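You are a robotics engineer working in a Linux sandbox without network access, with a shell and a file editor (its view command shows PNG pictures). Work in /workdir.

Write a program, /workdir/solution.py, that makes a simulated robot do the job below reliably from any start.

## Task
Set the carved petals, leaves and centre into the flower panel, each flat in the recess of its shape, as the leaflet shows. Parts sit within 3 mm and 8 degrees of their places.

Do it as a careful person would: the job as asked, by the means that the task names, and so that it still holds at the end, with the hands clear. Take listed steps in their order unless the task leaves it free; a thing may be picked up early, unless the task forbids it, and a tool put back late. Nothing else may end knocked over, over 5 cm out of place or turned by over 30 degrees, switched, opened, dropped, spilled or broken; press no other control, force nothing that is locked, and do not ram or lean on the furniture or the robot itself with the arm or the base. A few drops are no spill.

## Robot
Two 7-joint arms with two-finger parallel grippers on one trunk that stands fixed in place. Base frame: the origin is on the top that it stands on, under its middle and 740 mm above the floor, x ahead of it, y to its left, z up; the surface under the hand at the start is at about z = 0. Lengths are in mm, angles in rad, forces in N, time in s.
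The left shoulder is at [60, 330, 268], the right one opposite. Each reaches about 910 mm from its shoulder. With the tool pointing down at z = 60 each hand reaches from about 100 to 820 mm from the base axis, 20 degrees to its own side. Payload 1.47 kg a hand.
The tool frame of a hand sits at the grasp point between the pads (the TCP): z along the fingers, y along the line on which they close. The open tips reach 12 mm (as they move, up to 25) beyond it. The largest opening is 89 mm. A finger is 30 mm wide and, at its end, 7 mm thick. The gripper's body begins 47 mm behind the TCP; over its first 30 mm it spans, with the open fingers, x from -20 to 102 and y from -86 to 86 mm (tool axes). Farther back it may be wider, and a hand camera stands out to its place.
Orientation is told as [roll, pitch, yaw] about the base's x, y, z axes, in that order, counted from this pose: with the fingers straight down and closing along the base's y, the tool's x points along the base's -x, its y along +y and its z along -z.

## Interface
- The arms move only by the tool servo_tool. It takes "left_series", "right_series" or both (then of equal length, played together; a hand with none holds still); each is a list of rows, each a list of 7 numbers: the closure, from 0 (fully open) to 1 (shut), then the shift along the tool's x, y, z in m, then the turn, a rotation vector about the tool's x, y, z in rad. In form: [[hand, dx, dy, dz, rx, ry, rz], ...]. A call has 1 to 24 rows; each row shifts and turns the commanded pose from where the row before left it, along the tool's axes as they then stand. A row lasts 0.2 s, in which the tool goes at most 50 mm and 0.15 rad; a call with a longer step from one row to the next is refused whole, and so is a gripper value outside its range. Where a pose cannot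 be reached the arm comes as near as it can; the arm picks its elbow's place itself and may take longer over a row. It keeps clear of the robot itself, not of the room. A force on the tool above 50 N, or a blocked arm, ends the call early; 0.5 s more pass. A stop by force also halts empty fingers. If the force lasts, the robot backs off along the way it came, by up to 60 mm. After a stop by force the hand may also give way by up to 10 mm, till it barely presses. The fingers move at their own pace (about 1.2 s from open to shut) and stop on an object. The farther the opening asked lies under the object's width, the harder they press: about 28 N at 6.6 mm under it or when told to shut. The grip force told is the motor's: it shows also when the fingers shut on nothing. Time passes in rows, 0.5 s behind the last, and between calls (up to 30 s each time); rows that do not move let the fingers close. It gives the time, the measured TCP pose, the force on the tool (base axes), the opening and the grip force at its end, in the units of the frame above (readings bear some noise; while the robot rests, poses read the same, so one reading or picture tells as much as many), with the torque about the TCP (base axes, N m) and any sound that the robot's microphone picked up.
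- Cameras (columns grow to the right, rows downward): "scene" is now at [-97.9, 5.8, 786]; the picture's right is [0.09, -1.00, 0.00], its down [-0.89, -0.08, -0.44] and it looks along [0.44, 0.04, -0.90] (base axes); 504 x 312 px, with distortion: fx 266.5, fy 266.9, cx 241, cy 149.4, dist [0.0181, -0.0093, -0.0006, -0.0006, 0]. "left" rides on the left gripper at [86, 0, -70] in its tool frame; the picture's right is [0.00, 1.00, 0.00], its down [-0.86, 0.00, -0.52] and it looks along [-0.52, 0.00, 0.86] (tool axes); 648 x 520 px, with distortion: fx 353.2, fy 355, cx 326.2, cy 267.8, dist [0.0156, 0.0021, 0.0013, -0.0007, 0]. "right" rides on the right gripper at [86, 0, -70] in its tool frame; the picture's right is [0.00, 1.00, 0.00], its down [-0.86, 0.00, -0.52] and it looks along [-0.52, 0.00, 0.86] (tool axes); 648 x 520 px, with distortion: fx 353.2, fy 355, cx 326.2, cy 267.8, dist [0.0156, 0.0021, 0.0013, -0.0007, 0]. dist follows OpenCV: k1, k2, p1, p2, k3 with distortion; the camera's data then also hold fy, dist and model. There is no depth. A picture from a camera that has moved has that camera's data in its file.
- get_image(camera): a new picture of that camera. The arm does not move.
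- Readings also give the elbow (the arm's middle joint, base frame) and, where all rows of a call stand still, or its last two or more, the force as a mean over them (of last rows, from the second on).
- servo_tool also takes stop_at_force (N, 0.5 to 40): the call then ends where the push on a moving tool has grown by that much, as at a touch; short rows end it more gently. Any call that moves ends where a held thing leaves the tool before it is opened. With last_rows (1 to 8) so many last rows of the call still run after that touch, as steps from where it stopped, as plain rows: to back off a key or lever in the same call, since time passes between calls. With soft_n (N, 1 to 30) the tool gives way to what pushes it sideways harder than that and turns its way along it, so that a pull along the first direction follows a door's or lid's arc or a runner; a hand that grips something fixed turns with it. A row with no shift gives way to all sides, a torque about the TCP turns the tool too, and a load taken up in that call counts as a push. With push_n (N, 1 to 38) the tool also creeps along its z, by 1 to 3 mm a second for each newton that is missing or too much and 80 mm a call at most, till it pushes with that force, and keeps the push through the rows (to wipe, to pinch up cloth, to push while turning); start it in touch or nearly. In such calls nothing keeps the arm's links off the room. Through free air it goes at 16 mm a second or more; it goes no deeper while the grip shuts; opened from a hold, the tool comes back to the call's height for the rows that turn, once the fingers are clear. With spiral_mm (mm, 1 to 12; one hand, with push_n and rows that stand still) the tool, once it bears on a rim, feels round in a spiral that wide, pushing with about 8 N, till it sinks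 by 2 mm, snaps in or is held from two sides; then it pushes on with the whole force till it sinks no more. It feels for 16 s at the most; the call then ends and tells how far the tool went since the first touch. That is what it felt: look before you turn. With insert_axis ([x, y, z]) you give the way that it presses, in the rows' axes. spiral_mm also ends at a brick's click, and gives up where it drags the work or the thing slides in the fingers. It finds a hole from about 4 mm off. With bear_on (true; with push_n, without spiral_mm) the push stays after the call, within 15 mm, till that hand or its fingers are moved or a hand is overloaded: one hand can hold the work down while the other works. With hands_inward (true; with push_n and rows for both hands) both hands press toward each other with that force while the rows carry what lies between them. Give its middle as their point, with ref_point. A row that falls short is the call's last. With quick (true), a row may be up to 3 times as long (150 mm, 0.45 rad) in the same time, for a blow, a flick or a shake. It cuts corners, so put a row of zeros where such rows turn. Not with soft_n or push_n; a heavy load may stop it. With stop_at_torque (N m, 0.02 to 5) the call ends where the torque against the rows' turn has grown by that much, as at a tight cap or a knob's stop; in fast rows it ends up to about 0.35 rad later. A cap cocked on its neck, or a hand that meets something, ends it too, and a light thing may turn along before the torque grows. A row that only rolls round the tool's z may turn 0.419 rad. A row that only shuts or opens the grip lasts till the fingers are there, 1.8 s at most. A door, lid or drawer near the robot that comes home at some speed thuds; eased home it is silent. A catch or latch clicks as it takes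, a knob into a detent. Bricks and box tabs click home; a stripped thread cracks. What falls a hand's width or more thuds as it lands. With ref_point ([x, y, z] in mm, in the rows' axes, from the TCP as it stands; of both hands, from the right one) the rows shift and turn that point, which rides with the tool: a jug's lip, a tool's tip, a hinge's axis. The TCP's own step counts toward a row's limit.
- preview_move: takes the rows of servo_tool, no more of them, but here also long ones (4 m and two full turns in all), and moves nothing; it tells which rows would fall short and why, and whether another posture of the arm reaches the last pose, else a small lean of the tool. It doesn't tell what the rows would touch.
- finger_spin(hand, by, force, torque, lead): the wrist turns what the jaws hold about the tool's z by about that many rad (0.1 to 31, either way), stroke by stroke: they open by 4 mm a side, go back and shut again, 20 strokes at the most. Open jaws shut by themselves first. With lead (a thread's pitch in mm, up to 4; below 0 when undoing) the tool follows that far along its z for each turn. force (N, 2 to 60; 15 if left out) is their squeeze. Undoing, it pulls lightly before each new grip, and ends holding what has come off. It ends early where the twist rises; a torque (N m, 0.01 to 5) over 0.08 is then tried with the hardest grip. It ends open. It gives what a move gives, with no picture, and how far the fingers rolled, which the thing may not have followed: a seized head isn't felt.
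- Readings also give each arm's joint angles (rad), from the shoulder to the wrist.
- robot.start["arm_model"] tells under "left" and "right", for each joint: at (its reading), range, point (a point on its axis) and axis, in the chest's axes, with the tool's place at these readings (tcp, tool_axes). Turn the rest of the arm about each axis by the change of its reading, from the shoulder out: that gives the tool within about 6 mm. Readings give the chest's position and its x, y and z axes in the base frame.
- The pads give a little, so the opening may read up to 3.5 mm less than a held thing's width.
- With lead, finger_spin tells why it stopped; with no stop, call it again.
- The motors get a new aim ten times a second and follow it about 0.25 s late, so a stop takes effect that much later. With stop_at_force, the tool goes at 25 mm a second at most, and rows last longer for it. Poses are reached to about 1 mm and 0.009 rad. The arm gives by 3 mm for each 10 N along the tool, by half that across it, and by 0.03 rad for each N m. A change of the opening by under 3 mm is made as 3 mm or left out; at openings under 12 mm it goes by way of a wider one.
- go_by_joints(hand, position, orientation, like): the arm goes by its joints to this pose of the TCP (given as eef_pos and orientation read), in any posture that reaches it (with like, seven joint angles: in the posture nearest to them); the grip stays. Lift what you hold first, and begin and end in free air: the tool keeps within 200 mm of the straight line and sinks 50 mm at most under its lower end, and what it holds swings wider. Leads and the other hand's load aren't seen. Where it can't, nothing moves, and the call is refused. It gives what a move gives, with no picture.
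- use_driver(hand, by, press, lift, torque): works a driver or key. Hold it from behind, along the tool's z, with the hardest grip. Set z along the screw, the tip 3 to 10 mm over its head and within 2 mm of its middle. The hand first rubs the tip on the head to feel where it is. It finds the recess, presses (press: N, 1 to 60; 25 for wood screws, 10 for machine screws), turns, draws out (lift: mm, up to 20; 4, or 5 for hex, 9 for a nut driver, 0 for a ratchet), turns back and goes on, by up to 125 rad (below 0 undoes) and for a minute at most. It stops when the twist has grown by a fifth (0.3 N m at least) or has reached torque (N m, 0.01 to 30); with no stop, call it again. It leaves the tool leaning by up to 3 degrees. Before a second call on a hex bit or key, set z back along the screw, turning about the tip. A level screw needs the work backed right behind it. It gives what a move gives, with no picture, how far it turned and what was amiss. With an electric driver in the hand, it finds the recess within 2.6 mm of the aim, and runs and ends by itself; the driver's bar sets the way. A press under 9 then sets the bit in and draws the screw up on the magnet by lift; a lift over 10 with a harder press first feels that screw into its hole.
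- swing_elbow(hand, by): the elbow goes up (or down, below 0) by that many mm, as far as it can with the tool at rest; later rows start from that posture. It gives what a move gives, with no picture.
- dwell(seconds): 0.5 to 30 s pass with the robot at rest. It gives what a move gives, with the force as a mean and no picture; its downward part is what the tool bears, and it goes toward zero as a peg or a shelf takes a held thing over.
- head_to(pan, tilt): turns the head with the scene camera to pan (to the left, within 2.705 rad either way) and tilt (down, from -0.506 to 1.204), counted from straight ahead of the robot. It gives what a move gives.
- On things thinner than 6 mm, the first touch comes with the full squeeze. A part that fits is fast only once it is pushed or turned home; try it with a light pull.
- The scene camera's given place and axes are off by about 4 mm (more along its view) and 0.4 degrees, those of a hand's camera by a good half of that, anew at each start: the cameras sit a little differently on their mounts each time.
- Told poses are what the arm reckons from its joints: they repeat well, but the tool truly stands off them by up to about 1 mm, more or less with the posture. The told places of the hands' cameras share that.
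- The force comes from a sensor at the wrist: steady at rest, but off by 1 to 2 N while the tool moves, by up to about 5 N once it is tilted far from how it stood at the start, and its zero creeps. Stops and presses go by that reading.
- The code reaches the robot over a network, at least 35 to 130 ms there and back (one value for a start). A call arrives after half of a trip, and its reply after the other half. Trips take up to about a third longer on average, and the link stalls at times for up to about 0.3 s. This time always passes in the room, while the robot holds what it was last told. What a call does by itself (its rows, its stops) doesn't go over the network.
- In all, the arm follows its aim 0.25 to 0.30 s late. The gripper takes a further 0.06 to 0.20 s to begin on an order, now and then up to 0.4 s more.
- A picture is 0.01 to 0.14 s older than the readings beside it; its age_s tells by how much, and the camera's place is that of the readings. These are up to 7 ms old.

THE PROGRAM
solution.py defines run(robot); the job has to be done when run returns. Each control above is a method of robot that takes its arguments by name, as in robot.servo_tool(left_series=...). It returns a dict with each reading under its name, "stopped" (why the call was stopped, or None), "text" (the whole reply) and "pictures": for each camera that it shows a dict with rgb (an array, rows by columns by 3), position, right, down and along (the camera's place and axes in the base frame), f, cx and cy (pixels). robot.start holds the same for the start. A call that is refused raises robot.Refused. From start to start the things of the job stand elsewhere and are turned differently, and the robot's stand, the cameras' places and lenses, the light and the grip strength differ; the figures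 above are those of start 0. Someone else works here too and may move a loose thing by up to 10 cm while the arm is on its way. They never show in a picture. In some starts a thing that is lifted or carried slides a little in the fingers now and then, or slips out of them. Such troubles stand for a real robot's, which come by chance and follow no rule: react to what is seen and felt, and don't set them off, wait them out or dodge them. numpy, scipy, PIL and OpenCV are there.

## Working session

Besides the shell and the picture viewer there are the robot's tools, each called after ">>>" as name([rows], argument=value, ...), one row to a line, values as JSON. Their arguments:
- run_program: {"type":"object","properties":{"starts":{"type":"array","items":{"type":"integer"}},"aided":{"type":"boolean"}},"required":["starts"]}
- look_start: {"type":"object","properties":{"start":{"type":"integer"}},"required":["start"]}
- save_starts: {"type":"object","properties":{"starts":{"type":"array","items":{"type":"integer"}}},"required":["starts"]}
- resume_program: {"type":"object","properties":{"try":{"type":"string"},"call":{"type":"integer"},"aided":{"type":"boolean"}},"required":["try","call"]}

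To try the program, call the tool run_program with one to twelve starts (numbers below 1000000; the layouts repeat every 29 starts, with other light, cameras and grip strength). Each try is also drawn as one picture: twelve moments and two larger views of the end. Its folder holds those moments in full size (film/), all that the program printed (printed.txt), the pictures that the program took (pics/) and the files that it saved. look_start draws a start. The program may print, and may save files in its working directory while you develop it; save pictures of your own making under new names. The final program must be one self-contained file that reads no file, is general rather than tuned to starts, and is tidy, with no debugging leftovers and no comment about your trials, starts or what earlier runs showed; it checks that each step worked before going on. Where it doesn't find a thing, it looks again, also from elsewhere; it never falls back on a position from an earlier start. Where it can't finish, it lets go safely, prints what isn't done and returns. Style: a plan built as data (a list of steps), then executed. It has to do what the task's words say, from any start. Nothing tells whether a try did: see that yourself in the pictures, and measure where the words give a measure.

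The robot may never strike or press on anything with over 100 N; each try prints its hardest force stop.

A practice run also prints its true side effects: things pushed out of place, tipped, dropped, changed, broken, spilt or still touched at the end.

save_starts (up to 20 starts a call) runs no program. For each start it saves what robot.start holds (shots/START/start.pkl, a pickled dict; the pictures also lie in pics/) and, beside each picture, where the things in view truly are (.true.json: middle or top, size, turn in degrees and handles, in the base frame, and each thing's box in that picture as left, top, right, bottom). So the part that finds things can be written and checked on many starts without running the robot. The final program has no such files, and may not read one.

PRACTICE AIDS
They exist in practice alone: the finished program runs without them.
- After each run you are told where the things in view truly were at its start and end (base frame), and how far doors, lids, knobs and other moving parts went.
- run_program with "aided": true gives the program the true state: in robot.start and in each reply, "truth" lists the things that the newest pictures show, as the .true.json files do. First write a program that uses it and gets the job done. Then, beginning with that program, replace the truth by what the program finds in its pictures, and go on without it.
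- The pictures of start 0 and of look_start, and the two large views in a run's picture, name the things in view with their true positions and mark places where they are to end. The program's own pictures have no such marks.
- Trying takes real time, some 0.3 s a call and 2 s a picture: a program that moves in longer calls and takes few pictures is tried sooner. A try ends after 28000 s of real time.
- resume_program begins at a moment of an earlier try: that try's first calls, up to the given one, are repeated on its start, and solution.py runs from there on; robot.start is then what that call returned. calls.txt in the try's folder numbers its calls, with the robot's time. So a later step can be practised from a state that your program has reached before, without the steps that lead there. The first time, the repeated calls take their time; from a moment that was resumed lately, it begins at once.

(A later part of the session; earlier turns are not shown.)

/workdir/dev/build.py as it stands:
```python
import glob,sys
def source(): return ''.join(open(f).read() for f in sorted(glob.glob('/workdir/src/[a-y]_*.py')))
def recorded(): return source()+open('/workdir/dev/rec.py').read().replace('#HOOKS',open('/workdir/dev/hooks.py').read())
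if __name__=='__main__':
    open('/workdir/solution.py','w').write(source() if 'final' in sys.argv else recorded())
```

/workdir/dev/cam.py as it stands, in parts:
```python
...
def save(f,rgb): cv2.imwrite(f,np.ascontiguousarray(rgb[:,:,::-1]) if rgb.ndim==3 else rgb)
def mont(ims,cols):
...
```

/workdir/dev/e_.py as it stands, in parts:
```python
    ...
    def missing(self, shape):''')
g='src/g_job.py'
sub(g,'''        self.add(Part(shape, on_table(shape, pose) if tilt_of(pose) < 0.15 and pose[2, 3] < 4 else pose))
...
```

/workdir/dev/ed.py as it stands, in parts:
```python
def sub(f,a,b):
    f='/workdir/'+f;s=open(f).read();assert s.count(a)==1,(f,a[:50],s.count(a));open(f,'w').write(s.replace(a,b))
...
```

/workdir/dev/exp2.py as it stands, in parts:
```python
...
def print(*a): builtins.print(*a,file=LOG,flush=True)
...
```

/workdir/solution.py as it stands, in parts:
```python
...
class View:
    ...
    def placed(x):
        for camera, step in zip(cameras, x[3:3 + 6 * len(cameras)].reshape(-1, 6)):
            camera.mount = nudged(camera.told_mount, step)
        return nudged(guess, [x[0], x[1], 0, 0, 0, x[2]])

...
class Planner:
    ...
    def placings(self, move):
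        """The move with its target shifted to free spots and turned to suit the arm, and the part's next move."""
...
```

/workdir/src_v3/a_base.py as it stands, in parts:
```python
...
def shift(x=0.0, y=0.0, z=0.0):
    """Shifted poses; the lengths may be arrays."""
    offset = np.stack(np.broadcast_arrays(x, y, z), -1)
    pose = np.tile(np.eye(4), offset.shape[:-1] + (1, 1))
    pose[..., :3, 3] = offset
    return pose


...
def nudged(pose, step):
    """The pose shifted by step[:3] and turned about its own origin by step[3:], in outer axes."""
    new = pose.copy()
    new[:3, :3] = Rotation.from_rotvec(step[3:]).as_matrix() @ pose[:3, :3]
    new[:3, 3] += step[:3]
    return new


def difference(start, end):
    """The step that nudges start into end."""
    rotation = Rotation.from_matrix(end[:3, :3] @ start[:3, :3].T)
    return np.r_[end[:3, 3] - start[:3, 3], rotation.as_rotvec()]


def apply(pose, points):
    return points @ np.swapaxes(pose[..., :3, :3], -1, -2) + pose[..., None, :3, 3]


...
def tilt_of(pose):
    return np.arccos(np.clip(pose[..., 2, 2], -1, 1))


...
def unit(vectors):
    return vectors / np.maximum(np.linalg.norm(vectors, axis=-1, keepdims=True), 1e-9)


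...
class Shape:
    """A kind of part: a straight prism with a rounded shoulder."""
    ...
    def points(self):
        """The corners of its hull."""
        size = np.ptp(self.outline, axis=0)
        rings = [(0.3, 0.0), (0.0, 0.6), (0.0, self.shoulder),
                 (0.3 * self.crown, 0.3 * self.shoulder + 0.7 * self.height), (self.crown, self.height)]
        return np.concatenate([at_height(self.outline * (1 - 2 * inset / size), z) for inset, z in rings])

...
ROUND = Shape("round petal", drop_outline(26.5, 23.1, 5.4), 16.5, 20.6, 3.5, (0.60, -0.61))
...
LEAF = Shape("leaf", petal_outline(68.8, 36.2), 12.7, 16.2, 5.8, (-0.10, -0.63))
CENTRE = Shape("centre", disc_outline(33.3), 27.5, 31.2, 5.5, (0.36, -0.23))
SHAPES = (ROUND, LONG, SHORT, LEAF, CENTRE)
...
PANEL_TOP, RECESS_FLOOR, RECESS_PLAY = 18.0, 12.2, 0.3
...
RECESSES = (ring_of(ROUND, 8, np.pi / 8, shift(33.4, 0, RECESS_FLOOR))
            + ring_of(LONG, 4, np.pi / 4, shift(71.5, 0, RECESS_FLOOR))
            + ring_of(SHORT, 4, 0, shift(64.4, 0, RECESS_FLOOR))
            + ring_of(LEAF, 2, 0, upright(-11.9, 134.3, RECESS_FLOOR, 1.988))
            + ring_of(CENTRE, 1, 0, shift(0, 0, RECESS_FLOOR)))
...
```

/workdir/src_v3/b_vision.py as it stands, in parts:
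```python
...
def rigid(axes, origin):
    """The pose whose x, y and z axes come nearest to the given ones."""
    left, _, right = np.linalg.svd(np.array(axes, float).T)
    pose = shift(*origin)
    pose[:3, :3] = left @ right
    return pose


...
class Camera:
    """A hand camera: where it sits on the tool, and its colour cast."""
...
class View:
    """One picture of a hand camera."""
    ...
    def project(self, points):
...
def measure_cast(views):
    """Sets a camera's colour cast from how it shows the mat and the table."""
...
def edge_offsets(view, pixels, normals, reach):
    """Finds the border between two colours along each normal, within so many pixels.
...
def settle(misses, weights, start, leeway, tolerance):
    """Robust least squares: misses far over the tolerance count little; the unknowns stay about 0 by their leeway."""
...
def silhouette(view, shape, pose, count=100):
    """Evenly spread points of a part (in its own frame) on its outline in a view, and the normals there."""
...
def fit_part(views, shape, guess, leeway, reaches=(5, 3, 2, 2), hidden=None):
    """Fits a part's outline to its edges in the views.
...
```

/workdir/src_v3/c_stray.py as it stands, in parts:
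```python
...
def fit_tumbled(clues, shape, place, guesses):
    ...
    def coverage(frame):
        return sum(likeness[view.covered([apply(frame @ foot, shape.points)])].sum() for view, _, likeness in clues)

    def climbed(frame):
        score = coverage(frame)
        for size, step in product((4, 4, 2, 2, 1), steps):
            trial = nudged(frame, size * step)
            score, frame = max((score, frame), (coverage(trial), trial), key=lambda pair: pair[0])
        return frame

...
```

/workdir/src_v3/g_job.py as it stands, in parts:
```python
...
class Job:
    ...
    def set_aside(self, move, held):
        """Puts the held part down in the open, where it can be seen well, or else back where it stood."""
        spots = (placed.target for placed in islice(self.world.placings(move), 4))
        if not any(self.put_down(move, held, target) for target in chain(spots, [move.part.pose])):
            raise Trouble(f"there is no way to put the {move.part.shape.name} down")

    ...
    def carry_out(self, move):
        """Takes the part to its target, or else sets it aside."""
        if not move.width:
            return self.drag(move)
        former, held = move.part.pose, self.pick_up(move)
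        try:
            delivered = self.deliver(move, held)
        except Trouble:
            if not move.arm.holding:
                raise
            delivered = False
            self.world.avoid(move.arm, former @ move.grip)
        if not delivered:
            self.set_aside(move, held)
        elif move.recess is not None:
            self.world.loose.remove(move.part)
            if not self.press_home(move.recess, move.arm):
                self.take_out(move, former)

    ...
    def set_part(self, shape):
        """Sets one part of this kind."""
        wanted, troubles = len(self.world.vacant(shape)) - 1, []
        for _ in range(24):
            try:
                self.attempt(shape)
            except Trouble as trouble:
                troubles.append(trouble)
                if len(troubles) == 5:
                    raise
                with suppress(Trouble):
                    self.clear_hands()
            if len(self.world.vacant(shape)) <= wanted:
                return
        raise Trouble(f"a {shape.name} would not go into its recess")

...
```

>>> run_program(starts=[1001,2003,3005,4007,5009,6011,7013,8015,9017,10019,11021,12023])

```text
start 1001: the program ran to its end; ended at 1017 s after 628 calls; force stops 0; side effects: none; picture: runs/035_start1001/film.png
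truly, at the start (base frame, mm): round petal middle [397.0, -442.0, 10.0], turned 26.0 degrees; round petal middle [347.0, -437.0, 10.0], turned 67.0 degrees; round petal middle [238.0, -377.0, 10.0], turned 22.0 degrees; round petal middle [498.0, -69.0, 10.0], turned 58.0 degrees; round petal middle [333.0, -374.0, 10.0], turned 132.0 degrees; round petal middle [534.0, -406.0, 10.0], turned 137.0 degrees; round petal middle [455.0, -429.0, 10.0], turned -15.0 degrees; round petal middle [182.0, -443.0, 10.0], turned -108.0 degrees; long petal middle [154.0, 100.0, 8.0], turned 169.0 degrees; long petal middle [438.0, 205.0, 8.0], turned -107.0 degrees; long petal middle [206.0, -69.0, 8.0], turned -132.0 degrees; long petal middle [133.0, 201.0, 8.0], turned 56.0 degrees; short petal middle [336.0, 318.0, 8.0], turned -10.0 degrees; short petal middle [172.0, 16.0, 8.0], turned 76.0 degrees; short petal middle [290.0, 133.0, 8.0], turned -1.0 degrees; short petal middle [439.0, 95.0, 8.0], turned 61.0 degrees
truly, at the end (base frame, mm): round petal middle [293.0, -137.0, 22.0], turned 151.0 degrees; round petal middle [312.0, -119.0, 22.0], turned 110.0 degrees; round petal middle [336.0, -181.0, 22.0], turned -69.0 degrees; round petal middle [355.0, -163.0, 22.0], turned -23.0 degrees; round petal middle [337.0, -119.0, 22.0], turned 66.0 degrees; round petal middle [294.0, -163.0, 22.0], turned -156.0 degrees; round petal middle [355.0, -137.0, 22.0], turned 20.0 degrees; round petal middle [311.0, -181.0, 22.0], turned -110.0 degrees; long petal middle [273.0, -99.0, 20.0], turned 134.0 degrees; long petal middle [374.0, -200.0, 20.0], turned -45.0 degrees; long petal middle [274.0, -200.0, 20.0], turned -135.0 degrees; long petal middle [374.0, -100.0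, 20.0], turned 46.0 degrees; short petal middle [324.0, -214.0, 20.0], turned -90.0 degrees; short petal middle [324.0, -86.0, 20.0], turned 91.0 degrees; short petal middle [260.0, -150.0, 20.0], turned -179.0 degrees; short petal middle [388.0, -150.0, 20.0], turned 1.0 degrees

start 2003: the program ran to its end; ended at 909 s after 569 calls; force stops 0; side effects: none; picture: runs/035_start2003/film.png
truly, at the start (base frame, mm): round petal middle [197.0, -88.0, 10.0], turned 12.0 degrees; round petal middle [465.0, -227.0, 10.0], turned -172.0 degrees; round petal middle [333.0, -400.0, 10.0], turned -82.0 degrees; round petal middle [458.0, -274.0, 10.0], turned 158.0 degrees; round petal middle [510.0, -317.0, 10.0], turned 82.0 degrees; round petal middle [206.0, -245.0, 10.0], turned 13.0 degrees; round petal middle [316.0, -270.0, 10.0], turned -157.0 degrees; round petal middle [385.0, -402.0, 10.0], turned -128.0 degrees; long petal middle [444.0, 254.0, 8.0], turned -95.0 degrees; long petal middle [512.0, 253.0, 8.0], turned -78.0 degrees; long petal middle [370.0, 385.0, 8.0], turned 107.0 degrees; short petal middle [359.0, 278.0, 8.0], turned -130.0 degrees; short petal middle [244.0, 215.0, 8.0], turned -4.0 degrees; short petal middle [447.0, 176.0, 8.0], turned -46.0 degrees; carved leaf middle [310.0, 179.0, 8.0], turned -97.0 degrees; carved leaf middle [470.0, -143.0, 8.0], turned 63.0 degrees
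truly, at the end (base frame, mm): round petal middle [354.0, -37.0, 22.0], turned 24.0 degrees; round petal middle [294.0, -37.0, 22.0], turned 156.0 degrees; round petal middle [336.0, -19.0, 22.0], turned 67.0 degrees; round petal middle [312.0, -20.0, 22.0], turned 111.0 degrees; round petal middle [294.0, -62.0, 22.0], turned -159.0 degrees; round petal middle [355.0, -63.0, 22.0], turned -22.0 degrees; round petal middle [337.0, -80.0, 22.0], turned -67.0 degrees; round petal middle [312.0, -80.0, 22.0], turned -113.0 degrees; long petal middle [374.0, -100.0, 20.0], turned -45.0 degrees; long petal middle [375.0, 0.0, 20.0], turned 45.0 degrees; long petal middle [274.0, -100.0, 20.0], turned -135.0 degrees; long petal middle [274.0, 0.0, 20.0], turned 137.0 degrees; short petal middle [324.0, 14.0, 20.0], turned 90.0 degrees; short petal middle [388.0, -49.0, 20.0], turned 0.0 degrees; short petal middle [324.0, -114.0, 20.0], turned -89.0 degrees; short petal middle [260.0, -50.0, 20.0], turned -179.0 degrees

start 3005: the program ran to its end; ended at 802 s after 522 calls; force stops 0; side effects: none; picture: runs/035_start3005/film.png
truly, at the start (base frame, mm): round petal middle [245.0, -442.0, 10.0], turned -159.0 degrees; round petal middle [480.0, -478.0, 10.0], turned -135.0 degrees; round petal middle [152.0, -175.0, 10.0], turned -11.0 degrees; round petal middle [430.0, -491.0, 10.0], turned 163.0 degrees; round petal middle [599.0, -424.0, 10.0], turned 31.0 degrees; round petal middle [276.0, -390.0, 10.0], turned 26.0 degrees; round petal middle [527.0, -413.0, 10.0], turned 88.0 degrees; round petal middle [490.0, -136.0, 10.0], turned 120.0 degrees; long petal middle [373.0, 332.0, 8.0], turned -86.0 degrees; long petal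 middle [644.0, 116.0, 8.0], turned -57.0 degrees; long petal middle [309.0, 173.0, 8.0], turned -97.0 degrees; long petal middle [456.0, 27.0, 8.0], turned -67.0 degrees; short petal middle [385.0, 236.0, 8.0], turned -52.0 degrees; short petal middle [403.0, 106.0, 8.0], turned 13.0 degrees; carved leaf middle [501.0, -323.0, 8.0], turned 94.0 degrees; flower centre middle [352.0, -396.0, 16.0], turned -124.0 degrees
truly, at the end (base frame, mm): round petal middle [293.0, -137.0, 22.0], turned 157.0 degrees; round petal middle [311.0, -181.0, 22.0], turned -113.0 degrees; round petal middle [337.0, -119.0, 22.0], turned 68.0 degrees; round petal middle [293.0, -163.0, 22.0], turned -157.0 degrees; round petal middle [354.0, -137.0, 22.0], turned 22.0 degrees; round petal middle [311.0, -119.0, 22.0], turned 112.0 degrees; round petal middle [336.0, -181.0, 22.0], turned -67.0 degrees; round petal middle [354.0, -162.0, 22.0], turned -24.0 degrees; long petal middle [374.0, -200.0, 20.0], turned -45.0 degrees; long petal middle [274.0, -99.0, 20.0], turned 135.0 degrees; long petal middle [273.0, -201.0, 20.0], turned -135.0 degrees; long petal middle [374.0, -99.0, 20.0], turned 44.0 degrees; short petal middle [324.0, -214.0, 20.0], turned -89.0 degrees; short petal middle [388.0, -150.0, 20.0], turned 0.0 degrees; short petal middle [324.0, -86.0, 20.0], turned 90.0 degrees; short petal middle [259.0, -150.0, 20.0], turned 180.0 degrees

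start 4007: the program ran to its end; ended at 841 s after 525 calls; force stops 0; side effects: none; picture: runs/035_start4007/film.png
truly, at the start (base frame, mm): round petal middle [140.0, -187.0, 10.0], turned -132.0 degrees; round petal middle [654.0, -391.0, 10.0], turned 149.0 degrees; round petal middle [367.0, -402.0, 10.0], turned 85.0 degrees; round petal middle [440.0, -250.0, 10.0], turned -177.0 degrees; round petal middle [247.0, -287.0, 10.0], turned 1.0 degrees; round petal middle [213.0, -407.0, 10.0], turned -158.0 degrees; round petal middle [220.0, -331.0, 10.0], turned -44.0 degrees; round petal middle [496.0, -280.0, 10.0], turned -103.0 degrees; long petal middle [228.0, 335.0, 8.0], turned -39.0 degrees; long petal middle [507.0, 226.0, 8.0], turned 24.0 degrees; long petal middle [325.0, 254.0, 8.0], turned -136.0 degrees; short petal middle [486.0, 109.0, 8.0], turned 54.0 degrees; short petal middle [246.0, 205.0, 8.0], turned 93.0 degrees; short petal middle [414.0, 200.0, 8.0], turned -138.0 degrees; short petal middle [590.0, 223.0, 8.0], turned 113.0 degrees; carved leaf middle [338.0, 367.0, 8.0], turned -139.0 degrees
truly, at the end (base frame, mm): round petal middle [293.0, -63.0, 22.0], turned -157.0 degrees; round petal middle [355.0, -37.0, 22.0], turned 23.0 degrees; round petal middle [336.0, -19.0, 22.0], turned 70.0 degrees; round petal middle [311.0, -19.0, 22.0], turned 115.0 degrees; round petal middle [312.0, -81.0, 22.0], turned -113.0 degrees; round petal middle [337.0, -81.0, 22.0], turned -67.0 degrees; round petal middle [355.0, -62.0, 22.0], turned -21.0 degrees; round petal middle [293.0, -37.0, 22.0], turned 161.0 degrees; long petal middle [274.0, -100.0, 20.0], turned -134.0 degrees; long petal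 middle [374.0, -100.0, 20.0], turned -45.0 degrees; long petal middle [273.0, 0.0, 20.0], turned 135.0 degrees; long petal middle [374.0, 0.0, 20.0], turned 45.0 degrees; short petal middle [324.0, -114.0, 20.0], turned -89.0 degrees; short petal middle [260.0, -50.0, 20.0], turned -180.0 degrees; short petal middle [324.0, 14.0, 20.0], turned 91.0 degrees; short petal middle [388.0, -50.0, 20.0], turned 0.0 degrees

start 5009: the program ran to its end; ended at 938 s after 569 calls; force stops 0; side effects: none; picture: runs/035_start5009/film.png
truly, at the start (base frame, mm): round petal middle [333.0, -293.0, 10.0], turned -155.0 degrees; round petal middle [237.0, -259.0, 10.0], turned -96.0 degrees; round petal middle [472.0, -197.0, 10.0], turned 49.0 degrees; round petal middle [272.0, -390.0, 10.0], turned 79.0 degrees; round petal middle [505.0, -307.0, 10.0], turned 116.0 degrees; round petal middle [433.0, -304.0, 10.0], turned 61.0 degrees; round petal middle [140.0, -225.0, 10.0], turned -59.0 degrees; round petal middle [354.0, -218.0, 10.0], turned -61.0 degrees; long petal middle [420.0, 287.0, 8.0], turned 127.0 degrees; long petal middle [431.0, 380.0, 8.0], turned -110.0 degrees; long petal middle [281.0, 338.0, 8.0], turned -97.0 degrees; long petal middle [622.0, 260.0, 8.0], turned 31.0 degrees; short petal middle [210.0, 83.0, 8.0], turned -126.0 degrees; short petal middle [350.0, 337.0, 8.0], turned -87.0 degrees; short petal middle [311.0, 262.0, 8.0], turned 140.0 degrees; short petal middle [137.0, 220.0, 8.0], turned 134.0 degrees
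truly, at the end (base frame, mm): round petal middle [311.0, -30.0, 22.0], turned -114.0 degrees; round petal middle [354.0, -13.0, 22.0], turned -22.0 degrees; round petal middle [311.0, 31.0, 22.0], turned 111.0 degrees; round petal middle [337.0, 31.0, 22.0], turned 64.0 degrees; round petal middle [336.0, -30.0, 22.0], turned -67.0 degrees; round petal middle [293.0, -12.0, 22.0], turned -159.0 degrees; round petal middle [354.0, 13.0, 22.0], turned 24.0 degrees; round petal middle [294.0, 13.0, 22.0], turned 157.0 degrees; long petal middle [273.0, 50.0, 20.0], turned 135.0 degrees; long petal middle [374.0, 51.0, 20.0], turned 45.0 degrees; long petal middle [274.0, -51.0, 20.0], turned -135.0 degrees; long petal middle [375.0, -51.0, 20.0], turned -45.0 degrees; short petal middle [388.0, 0.0, 20.0], turned 1.0 degrees; short petal middle [324.0, -64.0, 20.0], turned -88.0 degrees; short petal middle [324.0, 65.0, 20.0], turned 91.0 degrees; short petal middle [260.0, 0.0, 20.0], turned -180.0 degrees

start 6011: the program ran to its end; ended at 973 s after 607 calls; force stops 0; side effects: none; picture: runs/035_start6011/film.png
truly, at the start (base frame, mm): round petal middle [302.0, -365.0, 10.0], turned -175.0 degrees; round petal middle [549.0, -361.0, 10.0], turned -43.0 degrees; round petal middle [479.0, -348.0, 10.0], turned -33.0 degrees; round petal middle [305.0, -316.0, 10.0], turned -53.0 degrees; round petal middle [424.0, -286.0, 10.0], turned -110.0 degrees; round petal middle [238.0, -356.0, 10.0], turned 16.0 degrees; round petal middle [86.0, -237.0, 10.0], turned 114.0 degrees; long petal middle [457.0, 125.0, 8.0], turned 172.0 degrees; long petal middle [387.0, 224.0, 8.0], turned -171.0 degrees; long petal middle [424.0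, 318.0, 8.0], turned 62.0 degrees; long petal middle [579.0, 339.0, 8.0], turned 43.0 degrees; short petal middle [231.0, 270.0, 8.0], turned 116.0 degrees; short petal middle [138.0, 157.0, 8.0], turned 142.0 degrees; short petal middle [231.0, 363.0, 8.0], turned 105.0 degrees; short petal middle [567.0, 216.0, 8.0], turned -9.0 degrees; carved leaf middle [468.0, -38.0, 8.0], turned 136.0 degrees
truly, at the end (base frame, mm): round petal middle [294.0, -37.0, 22.0], turned 156.0 degrees; round petal middle [354.0, -62.0, 22.0], turned -23.0 degrees; round petal middle [293.0, -63.0, 22.0], turned -160.0 degrees; round petal middle [337.0, -19.0, 22.0], turned 67.0 degrees; round petal middle [311.0, -19.0, 22.0], turned 112.0 degrees; round petal middle [355.0, -37.0, 22.0], turned 24.0 degrees; round petal middle [311.0, -81.0, 22.0], turned -114.0 degrees; round petal middle [336.0, -81.0, 22.0], turned -69.0 degrees; long petal middle [374.0, 0.0, 20.0], turned 45.0 degrees; long petal middle [274.0, 0.0, 20.0], turned 135.0 degrees; long petal middle [274.0, -100.0, 20.0], turned -135.0 degrees; long petal middle [375.0, -100.0, 20.0], turned -45.0 degrees; short petal middle [324.0, 14.0, 20.0], turned 90.0 degrees; short petal middle [388.0, -50.0, 20.0], turned 1.0 degrees; short petal middle [260.0, -50.0, 20.0], turned 179.0 degrees; short petal middle [325.0, -114.0, 20.0], turned -89.0 degrees

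start 7013: the program ran to its end; ended at 846 s after 517 calls; force stops 0; side effects: none; picture: runs/035_start7013/film.png
truly, at the start (base frame, mm): round petal middle [349.0, -288.0, 10.0], turned -71.0 degrees; round petal middle [485.0, -230.0, 10.0], turned 0.0 degrees; round petal middle [213.0, -137.0, 10.0], turned 154.0 degrees; round petal middle [144.0, -211.0, 10.0], turned -70.0 degrees; round petal middle [541.0, -307.0, 10.0], turned 23.0 degrees; round petal middle [444.0, -295.0, 10.0], turned 25.0 degrees; round petal middle [488.0, -397.0, 10.0], turned -58.0 degrees; round petal middle [90.0, -187.0, 10.0], turned 141.0 degrees; long petal middle [512.0, 209.0, 8.0], turned -34.0 degrees; long petal middle [507.0, 317.0, 8.0], turned 94.0 degrees; long petal middle [143.0, 211.0, 8.0], turned -94.0 degrees; long petal middle [324.0, 431.0, 8.0], turned -51.0 degrees; short petal middle [286.0, 348.0, 8.0], turned -163.0 degrees; short petal middle [212.0, 192.0, 8.0], turned -69.0 degrees; short petal middle [197.0, 84.0, 8.0], turned 42.0 degrees; short petal middle [435.0, 391.0, 8.0], turned 83.0 degrees
truly, at the end (base frame, mm): round petal middle [337.0, -80.0, 22.0], turned -68.0 degrees; round petal middle [354.0, -37.0, 22.0], turned 22.0 degrees; round petal middle [355.0, -63.0, 22.0], turned -22.0 degrees; round petal middle [337.0, -19.0, 22.0], turned 69.0 degrees; round petal middle [293.0, -37.0, 22.0], turned 156.0 degrees; round petal middle [293.0, -63.0, 22.0], turned -164.0 degrees; round petal middle [311.0, -81.0, 22.0], turned -113.0 degrees; round petal middle [312.0, -19.0, 22.0], turned 110.0 degrees; long petal middle [274.0, -100.0, 20.0], turned -135.0 degrees; long petal middle [274.0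, 0.0, 20.0], turned 135.0 degrees; long petal middle [374.0, 0.0, 20.0], turned 44.0 degrees; long petal middle [374.0, -100.0, 20.0], turned -45.0 degrees; short petal middle [324.0, 14.0, 20.0], turned 90.0 degrees; short petal middle [388.0, -50.0, 20.0], turned 1.0 degrees; short petal middle [260.0, -50.0, 20.0], turned 180.0 degrees; short petal middle [324.0, -114.0, 20.0], turned -90.0 degrees

start 8015: the program ran to its end; ended at 1120 s after 714 calls; force stops 0; side effects: none; picture: runs/035_start8015/film.png
truly, at the start (base frame, mm): round petal middle [427.0, -298.0, 10.0], turned -142.0 degrees; round petal middle [261.0, -436.0, 10.0], turned 40.0 degrees; round petal middle [66.0, -440.0, 10.0], turned 137.0 degrees; round petal middle [433.0, -134.0, 10.0], turned -118.0 degrees; round petal middle [335.0, -540.0, 10.0], turned 164.0 degrees; round petal middle [309.0, -490.0, 10.0], turned -162.0 degrees; round petal middle [163.0, -583.0, 10.0], turned -101.0 degrees; round petal middle [414.0, -533.0, 10.0], turned 94.0 degrees; long petal middle [106.0, 168.0, 8.0], turned -103.0 degrees; long petal middle [531.0, 192.0, 8.0], turned -64.0 degrees; long petal middle [31.0, -127.0, 8.0], turned 137.0 degrees; long petal middle [448.0, 127.0, 8.0], turned -27.0 degrees; short petal middle [349.0, 167.0, 8.0], turned 23.0 degrees; short petal middle [267.0, 36.0, 8.0], turned 12.0 degrees; short petal middle [91.0, 52.0, 8.0], turned 133.0 degrees; carved leaf middle [404.0, -60.0, 8.0], turned -121.0 degrees
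truly, at the end (base frame, mm): round petal middle [243.0, -212.0, 22.0], turned -159.0 degrees; round petal middle [243.0, -187.0, 22.0], turned 155.0 degrees; round petal middle [261.0, -231.0, 22.0], turned -109.0 degrees; round petal middle [287.0, -231.0, 22.0], turned -69.0 degrees; round petal middle [262.0, -169.0, 22.0], turned 112.0 degrees; round petal middle [305.0, -187.0, 22.0], turned 21.0 degrees; round petal middle [304.0, -213.0, 22.0], turned -24.0 degrees; round petal middle [287.0, -169.0, 22.0], turned 67.0 degrees; long petal middle [223.0, -150.0, 20.0], turned 135.0 degrees; long petal middle [324.0, -250.0, 20.0], turned -45.0 degrees; long petal middle [224.0, -250.0, 20.0], turned -134.0 degrees; long petal middle [324.0, -150.0, 20.0], turned 46.0 degrees; short petal middle [210.0, -200.0, 20.0], turned -179.0 degrees; short petal middle [338.0, -200.0, 20.0], turned 0.0 degrees; short petal middle [274.0, -264.0, 20.0], turned -90.0 degrees; short petal middle [274.0, -136.0, 20.0], turned 90.0 degrees

start 9017: the program ran to its end; ended at 767 s after 501 calls; force stops 0; side effects: none; picture: runs/035_start9017/film.png
truly, at the start (base frame, mm): round petal middle [453.0, -336.0, 10.0], turned 144.0 degrees; round petal middle [225.0, -291.0, 10.0], turned -95.0 degrees; round petal middle [537.0, -295.0, 10.0], turned 163.0 degrees; round petal middle [450.0, -254.0, 10.0], turned -68.0 degrees; round petal middle [176.0, -44.0, 10.0], turned -23.0 degrees; round petal middle [285.0, -336.0, 10.0], turned -94.0 degrees; round petal middle [462.0, -421.0, 10.0], turned 47.0 degrees; round petal middle [373.0, -418.0, 10.0], turned 68.0 degrees; long petal middle [477.0, 164.0, 8.0], turned 169.0 degrees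; long petal middle [168.0, 137.0, 8.0], turned -30.0 degrees; long petal middle [147.0, 30.0, 8.0], turned 120.0 degrees; long petal middle [488.0, 248.0, 8.0], turned -171.0 degrees; short petal middle [311.0, 233.0, 8.0], turned 80.0 degrees; short petal middle [396.0, 421.0, 8.0], turned -67.0 degrees; short petal middle [347.0, 345.0, 8.0], turned 24.0 degrees; short petal middle [166.0, 322.0, 8.0], turned 164.0 degrees
truly, at the end (base frame, mm): round petal middle [311.0, -19.0, 22.0], turned 109.0 degrees; round petal middle [355.0, -63.0, 22.0], turned -19.0 degrees; round petal middle [311.0, -80.0, 22.0], turned -112.0 degrees; round petal middle [293.0, -63.0, 22.0], turned -157.0 degrees; round petal middle [355.0, -37.0, 22.0], turned 22.0 degrees; round petal middle [336.0, -80.0, 22.0], turned -67.0 degrees; round petal middle [337.0, -19.0, 22.0], turned 69.0 degrees; round petal middle [293.0, -37.0, 22.0], turned 155.0 degrees; long petal middle [375.0, -101.0, 20.0], turned -45.0 degrees; long petal middle [274.0, -100.0, 20.0], turned -134.0 degrees; long petal middle [374.0, 0.0, 20.0], turned 45.0 degrees; long petal middle [274.0, 0.0, 20.0], turned 135.0 degrees; short petal middle [324.0, 14.0, 20.0], turned 92.0 degrees; short petal middle [389.0, -50.0, 20.0], turned 0.0 degrees; short petal middle [324.0, -114.0, 20.0], turned -90.0 degrees; short petal middle [260.0, -50.0, 20.0], turned -180.0 degrees

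start 10019: the program ran to its end; ended at 877 s after 545 calls; force stops 0; side effects: none; picture: runs/035_start10019/film.png
truly, at the start (base frame, mm): round petal middle [343.0, -271.0, 10.0], turned 9.0 degrees; round petal middle [500.0, -167.0, 10.0], turned -117.0 degrees; round petal middle [211.0, 51.0, 10.0], turned -76.0 degrees; round petal middle [354.0, -344.0, 10.0], turned 97.0 degrees; round petal middle [510.0, -336.0, 10.0], turned -58.0 degrees; round petal middle [415.0, -367.0, 10.0], turned 106.0 degrees; round petal middle [267.0, -319.0, 10.0], turned 142.0 degrees; round petal middle [551.0, -256.0, 10.0], turned 115.0 degrees; long petal middle [188.0, 234.0, 8.0], turned 85.0 degrees; long petal middle [362.0, 271.0, 8.0], turned -31.0 degrees; long petal middle [542.0, 359.0, 8.0], turned 137.0 degrees; long petal middle [355.0, 357.0, 8.0], turned -101.0 degrees; short petal middle [500.0, 271.0, 8.0], turned 111.0 degrees; short petal middle [437.0, 199.0, 8.0], turned -126.0 degrees; short petal middle [268.0, 250.0, 8.0], turned 141.0 degrees; short petal middle [386.0, 468.0, 8.0], turned -87.0 degrees
truly, at the end (base frame, mm): round petal middle [311.0, 31.0, 22.0], turned 107.0 degrees; round petal middle [355.0, 13.0, 22.0], turned 21.0 degrees; round petal middle [337.0, 31.0, 22.0], turned 69.0 degrees; round petal middle [293.0, 12.0, 22.0], turned 158.0 degrees; round petal middle [312.0, -30.0, 22.0], turned -111.0 degrees; round petal middle [293.0, -13.0, 22.0], turned -158.0 degrees; round petal middle [337.0, -30.0, 22.0], turned -67.0 degrees; round petal middle [355.0, -13.0, 22.0], turned -20.0 degrees; long petal middle [274.0, -50.0, 20.0], turned -134.0 degrees; long petal middle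 [375.0, -50.0, 20.0], turned -45.0 degrees; long petal middle [274.0, 51.0, 20.0], turned 135.0 degrees; long petal middle [375.0, 50.0, 20.0], turned 46.0 degrees; short petal middle [388.0, 0.0, 20.0], turned 0.0 degrees; short petal middle [260.0, 0.0, 20.0], turned -179.0 degrees; short petal middle [324.0, -64.0, 20.0], turned -90.0 degrees; short petal middle [324.0, 65.0, 20.0], turned 90.0 degrees

start 11021: the program ran to its end; ended at 975 s after 596 calls; force stops 0; side effects: none; picture: runs/035_start11021/film.png
truly, at the start (base frame, mm): round petal middle [566.0, -480.0, 10.0], turned -22.0 degrees; round petal middle [423.0, -475.0, 10.0], turned -121.0 degrees; round petal middle [289.0, -395.0, 10.0], turned 112.0 degrees; round petal middle [458.0, -205.0, 10.0], turned -178.0 degrees; round petal middle [481.0, -469.0, 10.0], turned -41.0 degrees; round petal middle [169.0, -300.0, 10.0], turned -64.0 degrees; round petal middle [369.0, -425.0, 10.0], turned -49.0 degrees; long petal middle [419.0, 345.0, 8.0], turned -90.0 degrees; long petal middle [142.0, 112.0, 8.0], turned -169.0 degrees; long petal middle [249.0, 144.0, 8.0], turned 66.0 degrees; long petal middle [138.0, 192.0, 8.0], turned -13.0 degrees; short petal middle [463.0, -9.0, 8.0], turned -75.0 degrees; short petal middle [351.0, 184.0, 8.0], turned -15.0 degrees; short petal middle [373.0, 247.0, 8.0], turned -142.0 degrees; short petal middle [236.0, 312.0, 8.0], turned 156.0 degrees; carved leaf middle [544.0, 191.0, 8.0], turned 57.0 degrees
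truly, at the end (base frame, mm): round petal middle [312.0, -119.0, 22.0], turned 111.0 degrees; round petal middle [293.0, -137.0, 22.0], turned 158.0 degrees; round petal middle [293.0, -162.0, 22.0], turned -157.0 degrees; round petal middle [312.0, -180.0, 22.0], turned -111.0 degrees; round petal middle [354.0, -137.0, 22.0], turned 22.0 degrees; round petal middle [355.0, -163.0, 22.0], turned -21.0 degrees; round petal middle [337.0, -181.0, 22.0], turned -69.0 degrees; round petal middle [337.0, -119.0, 22.0], turned 69.0 degrees; long petal middle [274.0, -100.0, 20.0], turned 136.0 degrees; long petal middle [274.0, -201.0, 20.0], turned -135.0 degrees; long petal middle [374.0, -99.0, 20.0], turned 45.0 degrees; long petal middle [374.0, -200.0, 20.0], turned -46.0 degrees; short petal middle [388.0, -150.0, 20.0], turned 0.0 degrees; short petal middle [324.0, -214.0, 20.0], turned -90.0 degrees; short petal middle [324.0, -86.0, 20.0], turned 90.0 degrees; short petal middle [260.0, -150.0, 20.0], turned -180.0 degrees

start 12023: the program ran to its end; ended at 1009 s after 611 calls; force stops 0; side effects: none; picture: runs/035_start12023/film.png
truly, at the start (base frame, mm): round petal middle [469.0, -151.0, 10.0], turned 125.0 degrees; round petal middle [434.0, -365.0, 10.0], turned -133.0 degrees; round petal middle [336.0, -478.0, 10.0], turned 175.0 degrees; round petal middle [294.0, -433.0, 10.0], turned -122.0 degrees; round petal middle [242.0, -381.0, 10.0], turned -144.0 degrees; round petal middle [525.0, -475.0, 10.0], turned 96.0 degrees; round petal middle [418.0, -428.0, 10.0], turned -41.0 degrees; round petal middle [176.0, -468.0, 10.0], turned -104.0 degrees; long petal middle [199.0, -197.0, 8.0], turned -149.0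 degrees; long petal middle [333.0, 59.0, 8.0], turned 159.0 degrees; long petal middle [124.0, 114.0, 8.0], turned -98.0 degrees; long petal middle [397.0, 258.0, 8.0], turned 60.0 degrees; short petal middle [131.0, 225.0, 8.0], turned 83.0 degrees; short petal middle [313.0, 247.0, 8.0], turned 99.0 degrees; short petal middle [261.0, 119.0, 8.0], turned 162.0 degrees; short petal middle [511.0, 138.0, 8.0], turned -125.0 degrees
truly, at the end (base frame, mm): round petal middle [355.0, -163.0, 22.0], turned -22.0 degrees; round petal middle [336.0, -181.0, 22.0], turned -66.0 degrees; round petal middle [293.0, -163.0, 22.0], turned -157.0 degrees; round petal middle [355.0, -138.0, 22.0], turned 24.0 degrees; round petal middle [311.0, -119.0, 22.0], turned 113.0 degrees; round petal middle [293.0, -137.0, 22.0], turned 155.0 degrees; round petal middle [311.0, -181.0, 22.0], turned -113.0 degrees; round petal middle [337.0, -119.0, 22.0], turned 68.0 degrees; long petal middle [375.0, -100.0, 20.0], turned 45.0 degrees; long petal middle [274.0, -100.0, 20.0], turned 134.0 degrees; long petal middle [274.0, -200.0, 20.0], turned -135.0 degrees; long petal middle [374.0, -201.0, 20.0], turned -44.0 degrees; short petal middle [324.0, -214.0, 20.0], turned -90.0 degrees; short petal middle [260.0, -150.0, 20.0], turned -180.0 degrees; short petal middle [324.0, -86.0, 20.0], turned 90.0 degrees; short petal middle [388.0, -150.0, 20.0], turned 1.0 degrees
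```

```bash
cd /workdir/dev; export OMP_NUM_THREADS=1 OPENBLAS_NUM_THREADS=1; cat > ver.py <<'E'
# python ver.py 035 x,y x,y ... (true panel middles, in the order of the sorted start numbers): measure the leaves and the centre in the last pictures
from S import *
import json
def load(d):
    V=[]
    for f in sorted(glob.glob(d+'/pics/*.json'),key=lambda f:int(os.path.basename(f).split('_')[0]))[-3:]:
        p=json.load(open(f));p['rgb']=cv2.imread(f[:-5]+'.png')[...,::-1].copy();a=.545
        V.append(View(p,Camera(rigid([[0,1,0],[-np.cos(a),0,-np.sin(a)],[-np.sin(a),0,np.cos(a)]],[86,0,-70])),88.8));measure_cast(V[-1:])
    return V
def align(v,panel):
    # shift this picture's camera so that the 16 petals (true places known) lie on their outlines
    for reach in (7,5,3,2,2):
        E=[]
        for r in RECESSES[8:16]+RECESSES[:8]:
            P=panel@r.pose;rim,n=silhouette(v,r.shape,P);pts=apply(P,rim);px=v.project(pts);o,c,col=edge_offsets(v,px,n,reach)
            E.append((pts,n,px+n*o[:,None],c*(np.linalg.norm(col-r.shape.colour,axis=1)<.3)*(1 if r.shape is not ROUND else .2)))
        pts,n,f,w=map(np.concatenate,zip(*E));t0=v.tool
        def miss(x): v.tool=nudged(t0,x);return ((v.project(pts)-f)*n).sum(1)
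        miss(settle(miss,.1*w,np.zeros(6),np.array([3,3,3,.005,.005,.005]),.3*reach))
ims=[]
for d,c in zip(sorted(glob.glob(f'/workdir/runs/{sys.argv[1]}_*'),key=lambda d:int(d.split('start')[1])),sys.argv[2:]):
    panel=shift(*map(float,c.split(',')));V=load(d);out=[]
    for v in V: align(v,panel)
    for r in RECESSES[16:]:
        seat=panel@r.pose;f=fit_part(V,r.shape,seat,np.array([5,5,5,.2,.2,.3 if r.shape is LEAF else .001]));e=difference(seat,f.pose)
        m=(apply(f.pose,r.shape.middle)-apply(seat,r.shape.middle))[0]
        out.append('%s xy %.1f z %+.1f yaw %.1f tilt %.1f a%.2f'%(r.shape.name[0],np.hypot(*m[:2]),m[2],np.degrees(e[5]),np.degrees(tilt_of(f.pose)),f.agreement))
    print(d.split('start')[1],' | '.join(out),repr(open(d+'/printed.txt').read()[:0]))
    v=max(V,key=lambda v:unit(v.eye-panel[:3,3])[2]);g=np.stack(np.meshgrid(np.arange(100,-100,-.9),np.arange(190,-190,-.9),[28.],indexing='ij'),-1)[:,:,0]
    u=v.project(g+panel[:3,3]).astype(np.float32);im=cv2.remap(np.clip(v.rgb*1.15,0,255).astype(np.uint8),u[...,0],u[...,1],cv2.INTER_CUBIC)
    cv2.putText(im,d.split('start')[1],(4,16),0,.55,(255,255,255),2);ims.append(im)
save('/tmp/a.png',mont(ims,3))
E
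python ver.py 035 324,-150 324,-50 324,-150 324,-50 324,0 324,-50 324,-50 274,-200 324,-50 324,0 324,-150 324,-150
```

```text
1001 l xy 0.5 z +2.4 yaw 0.6 tilt 5.7 a0.87 | l xy 1.5 z +0.8 yaw 0.8 tilt 6.1 a0.89 | c xy 0.5 z -0.2 yaw -0.0 tilt 2.7 a0.72 ''
2003 l xy 0.5 z +2.4 yaw 0.8 tilt 5.8 a0.85 | l xy 1.3 z +0.5 yaw -0.3 tilt 9.8 a0.88 | c xy 0.6 z +0.0 yaw -0.0 tilt 1.2 a0.77 ''
3005 l xy 0.4 z +2.4 yaw 0.2 tilt 6.2 a0.85 | l xy 1.6 z +0.8 yaw 0.1 tilt 5.5 a0.92 | c xy 0.7 z +0.1 yaw -0.0 tilt 1.9 a0.77 ''
4007 l xy 0.6 z +2.8 yaw 0.0 tilt 6.5 a0.76 | l xy 1.7 z +0.6 yaw -1.1 tilt 7.4 a0.90 | c xy 0.3 z +0.4 yaw -0.0 tilt 2.8 a0.77 ''
5009 l xy 0.7 z +0.6 yaw 0.0 tilt 6.7 a0.67 | l xy 0.3 z +0.7 yaw 0.0 tilt 7.0 a0.75 | c xy 0.3 z -0.0 yaw -0.0 tilt 1.6 a0.80 ''
6011 l xy 0.6 z +3.0 yaw 0.7 tilt 6.5 a0.80 | l xy 1.4 z +0.5 yaw -1.8 tilt 6.7 a0.91 | c xy 0.3 z +0.2 yaw -0.0 tilt 2.3 a0.64 ''
7013 l xy 0.7 z +2.2 yaw -0.1 tilt 6.0 a0.86 | l xy 1.1 z +0.9 yaw -0.1 tilt 9.3 a0.88 | c xy 0.7 z +0.2 yaw 0.0 tilt 1.1 a0.68 ''
8015 l xy 0.5 z +0.7 yaw -1.1 tilt 13.8 a0.81 | l xy 1.8 z +0.5 yaw -0.0 tilt 5.9 a0.87 | c xy 0.5 z -0.0 yaw 0.0 tilt 2.5 a0.71 ''
9017 l xy 0.6 z +2.3 yaw 0.2 tilt 5.9 a0.82 | l xy 0.6 z +0.5 yaw -0.9 tilt 8.4 a0.86 | c xy 0.6 z +0.1 yaw -0.0 tilt 0.6 a0.73 ''
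10019 l xy 0.5 z +0.6 yaw -0.1 tilt 11.8 a0.79 | l xy 1.0 z +1.3 yaw -0.3 tilt 8.0 a0.77 | c xy 0.5 z +0.3 yaw -0.0 tilt 0.8 a0.74 ''
11021 l xy 0.9 z +2.1 yaw -0.5 tilt 6.1 a0.88 | l xy 1.1 z +0.5 yaw 0.0 tilt 6.8 a0.93 | c xy 0.4 z -0.0 yaw 0.0 tilt 0.7 a0.78 ''
12023 l xy 0.5 z +2.3 yaw -0.1 tilt 5.2 a0.84 | l xy 1.0 z +0.7 yaw -0.5 tilt 5.7 a0.93 | c xy 0.6 z +0.0 yaw 0.0 tilt 1.5 a0.77 ''
```

View /tmp/a.png

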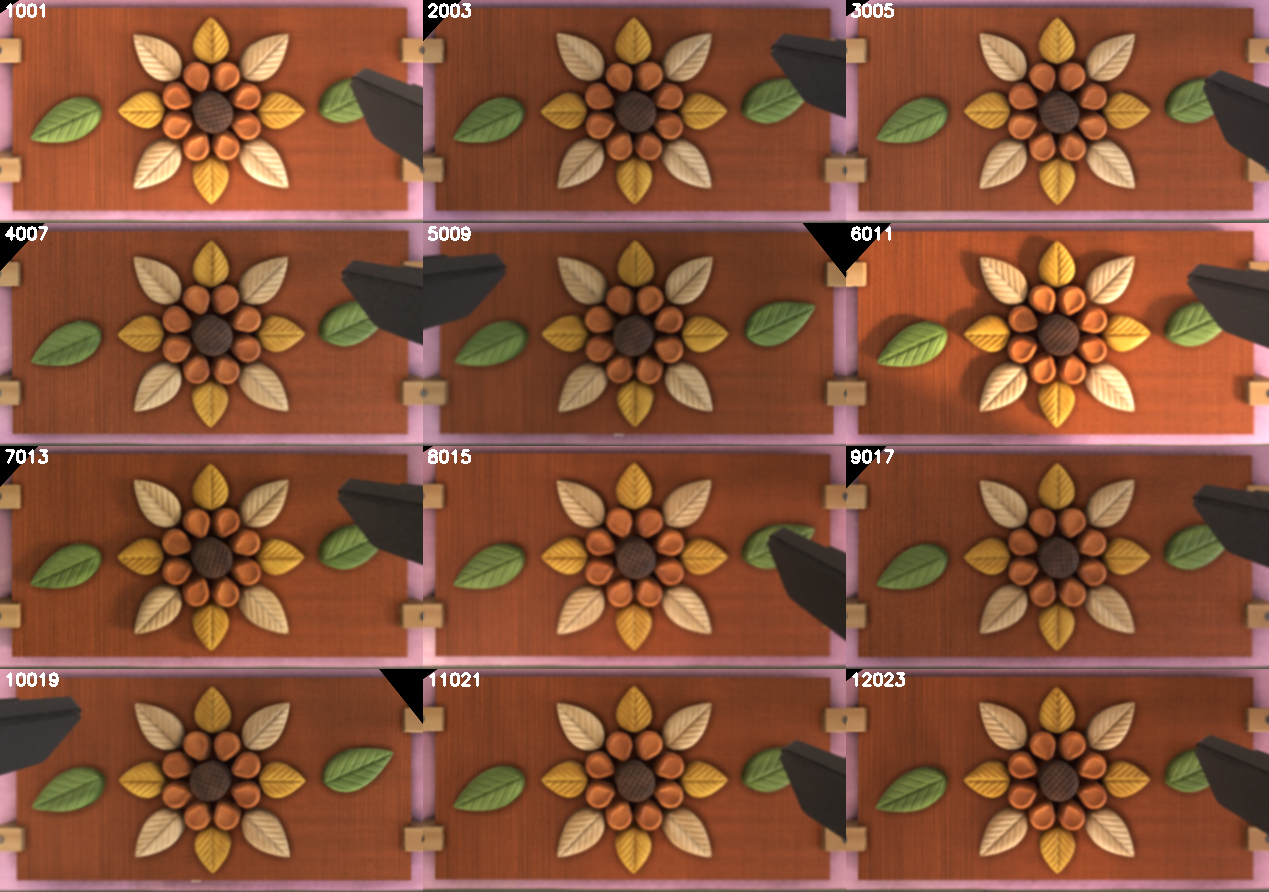

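```bash
cd /workdir/dev; export OMP_NUM_THREADS=1 OPENBLAS_NUM_THREADS=1; python - <<'E'
s=open('ver.py').read()
s=s.replace("ims=[]\nfor d,c","""def cut(sh):
    c=Shape(sh.name,sh.outline,sh.shoulder,sh.height,sh.crown,sh.colour);p=sh.points.copy();p[:,2]=np.maximum(p[:,2],PANEL_TOP-RECESS_FLOOR);c.__dict__['points']=p;return c
CUT={s:cut(s) for s in SHAPES}
ims=[]\nfor d,c""")
s=s.replace("silhouette(v,r.shape,P)","silhouette(v,CUT[r.shape],P)").replace("f=fit_part(V,r.shape,seat,","f=fit_part(V,CUT[r.shape],seat,").replace("for r in RECESSES[16:]:","for r in RECESSES[16:]+RECESSES[8:9]:").replace(".3 if r.shape is LEAF else .001",".001 if r.shape is CENTRE else .3")
s=s.replace("'%s xy %.1f z %+.1f yaw %.1f tilt %.1f a%.2f'%(r.shape.name[0],np.hypot(*m[:2]),m[2],np.degrees(e[5]),np.degrees(tilt_of(f.pose)),f.agreement)","'%s %.1f %+.1f y%.0f t%.0f'%(r.shape.name[:4],np.hypot(*m[:2]),m[2],abs(np.degrees(e[5])),np.degrees(tilt_of(f.pose)))").replace(",repr(open(d+'/printed.txt').read()[:0])","")
open('ver.py','w').write(s)
E
python ver.py 035 324,-150 324,-50 324,-150 324,-50 324,0 324,-50 324,-50 274,-200 324,-50 324,0 324,-150 324,-150
```

```text
1001 leaf 0.4 -0.2 y1 t4 | leaf 1.2 +0.1 y1 t1 | cent 0.5 +0.2 y0 t4 | long 0.2 -0.1 y1 t1
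2003 leaf 0.5 -0.2 y1 t4 | leaf 0.6 -0.1 y1 t0 | cent 0.7 +0.2 y0 t3 | long 0.4 -0.1 y0 t1
3005 leaf 0.6 -0.2 y0 t2 | leaf 0.4 -0.1 y1 t1 | cent 0.6 +0.3 y0 t3 | long 0.2 -0.0 y1 t1
4007 leaf 0.6 +0.1 y0 t2 | leaf 0.0 +0.1 y1 t2 | cent 0.5 +0.6 y0 t4 | long 0.1 -0.0 y0 t2
5009 leaf 0.5 -0.2 y1 t1 | leaf 0.9 -0.3 y0 t1 | cent 0.2 +0.2 y0 t3 | long 0.1 +0.1 y0 t1
6011 leaf 0.7 +0.3 y1 t2 | leaf 0.6 +0.1 y1 t2 | cent 0.5 +0.7 y0 t5 | long 0.2 +0.2 y0 t2
7013 leaf 0.6 -0.3 y0 t3 | leaf 0.7 +0.1 y1 t2 | cent 0.9 +0.4 y0 t2 | long 0.0 -0.1 y0 t1
8015 leaf 0.6 +0.1 y0 t1 | leaf 0.4 -0.3 y0 t1 | cent 0.7 +0.3 y0 t4 | long 0.4 -0.1 y1 t1
9017 leaf 0.8 -0.2 y0 t3 | leaf 1.2 +0.1 y0 t0 | cent 0.6 +0.3 y0 t2 | long 0.6 +0.1 y0 t1
10019 leaf 0.8 -0.2 y0 t1 | leaf 0.3 +0.2 y0 t1 | cent 0.5 +0.4 y0 t2 | long 0.2 -0.0 y1 t2
11021 leaf 0.9 -0.2 y0 t4 | leaf 0.9 -0.1 y0 t1 | cent 0.6 +0.2 y0 t2 | long 0.3 +0.1 y0 t1
12023 leaf 0.1 -0.1 y0 t2 | leaf 1.1 -0.1 y0 t1 | cent 0.7 +0.3 y0 t3 | long 0.5 -0.1 y0 t1
```

```bash
cd /workdir/dev; export OMP_NUM_THREADS=1 OPENBLAS_NUM_THREADS=1; python - <<'E'
from ed import *
sub('src/g_job.py','''            except Trouble:
                point = (move.arm.pose @ np.linalg.inv(move.grip))[:3, 3]
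''','''            except Trouble as trouble:
                print(f"Looking for the {shape.name} again: {trouble}.")
                point = (move.arm.pose @ np.linalg.inv(move.grip))[:3, 3]
''')
sub('src/g_job.py','''        spots = (placed.target for placed in islice(self.world.placings(move), 4))
''','''        print(f"Setting the {move.part.shape.name} aside to take it anew.")
        spots = (placed.target for placed in islice(self.world.placings(move), 4))
''')
sub('src/c_stray.py','''            trial = nudged(frame, size * step)
            score, frame = max((score, frame), (coverage(trial), trial), key=lambda pair: pair[0])
''','''            moved = nudged(frame, size * step)
            score, frame = max((score, frame), (coverage(moved), moved), key=lambda pair: pair[0])
''')
E
python lint.py | grep -v "undefined top"; python build.py final; cp /workdir/solution.py /workdir/dev/final_v4.py; python - <<'E'
done={s%29 for s in [1001, 2003, 3005, 4007, 5009, 6011, 7013, 8015, 9017, 10019, 11021, 12023]}
rest=[l for l in range(29) if l not in done]+sorted(done)
import random;random.seed(4)
S=[29*random.randrange(500,34000)+l for l in rest];print(sorted(S[:12]),sorted(S[12:24]),sorted(S[24:]))
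E
```

```text
1930 lines
[52155, 126344, 140923, 185726, 210573, 309033, 463101, 564475, 590907, 767230, 777738, 924614] [63225, 216310, 327744, 342661, 382118, 421952, 436298, 509132, 511909, 530972, 540353, 699184] [179331, 564967, 603391, 655775, 722266]
```

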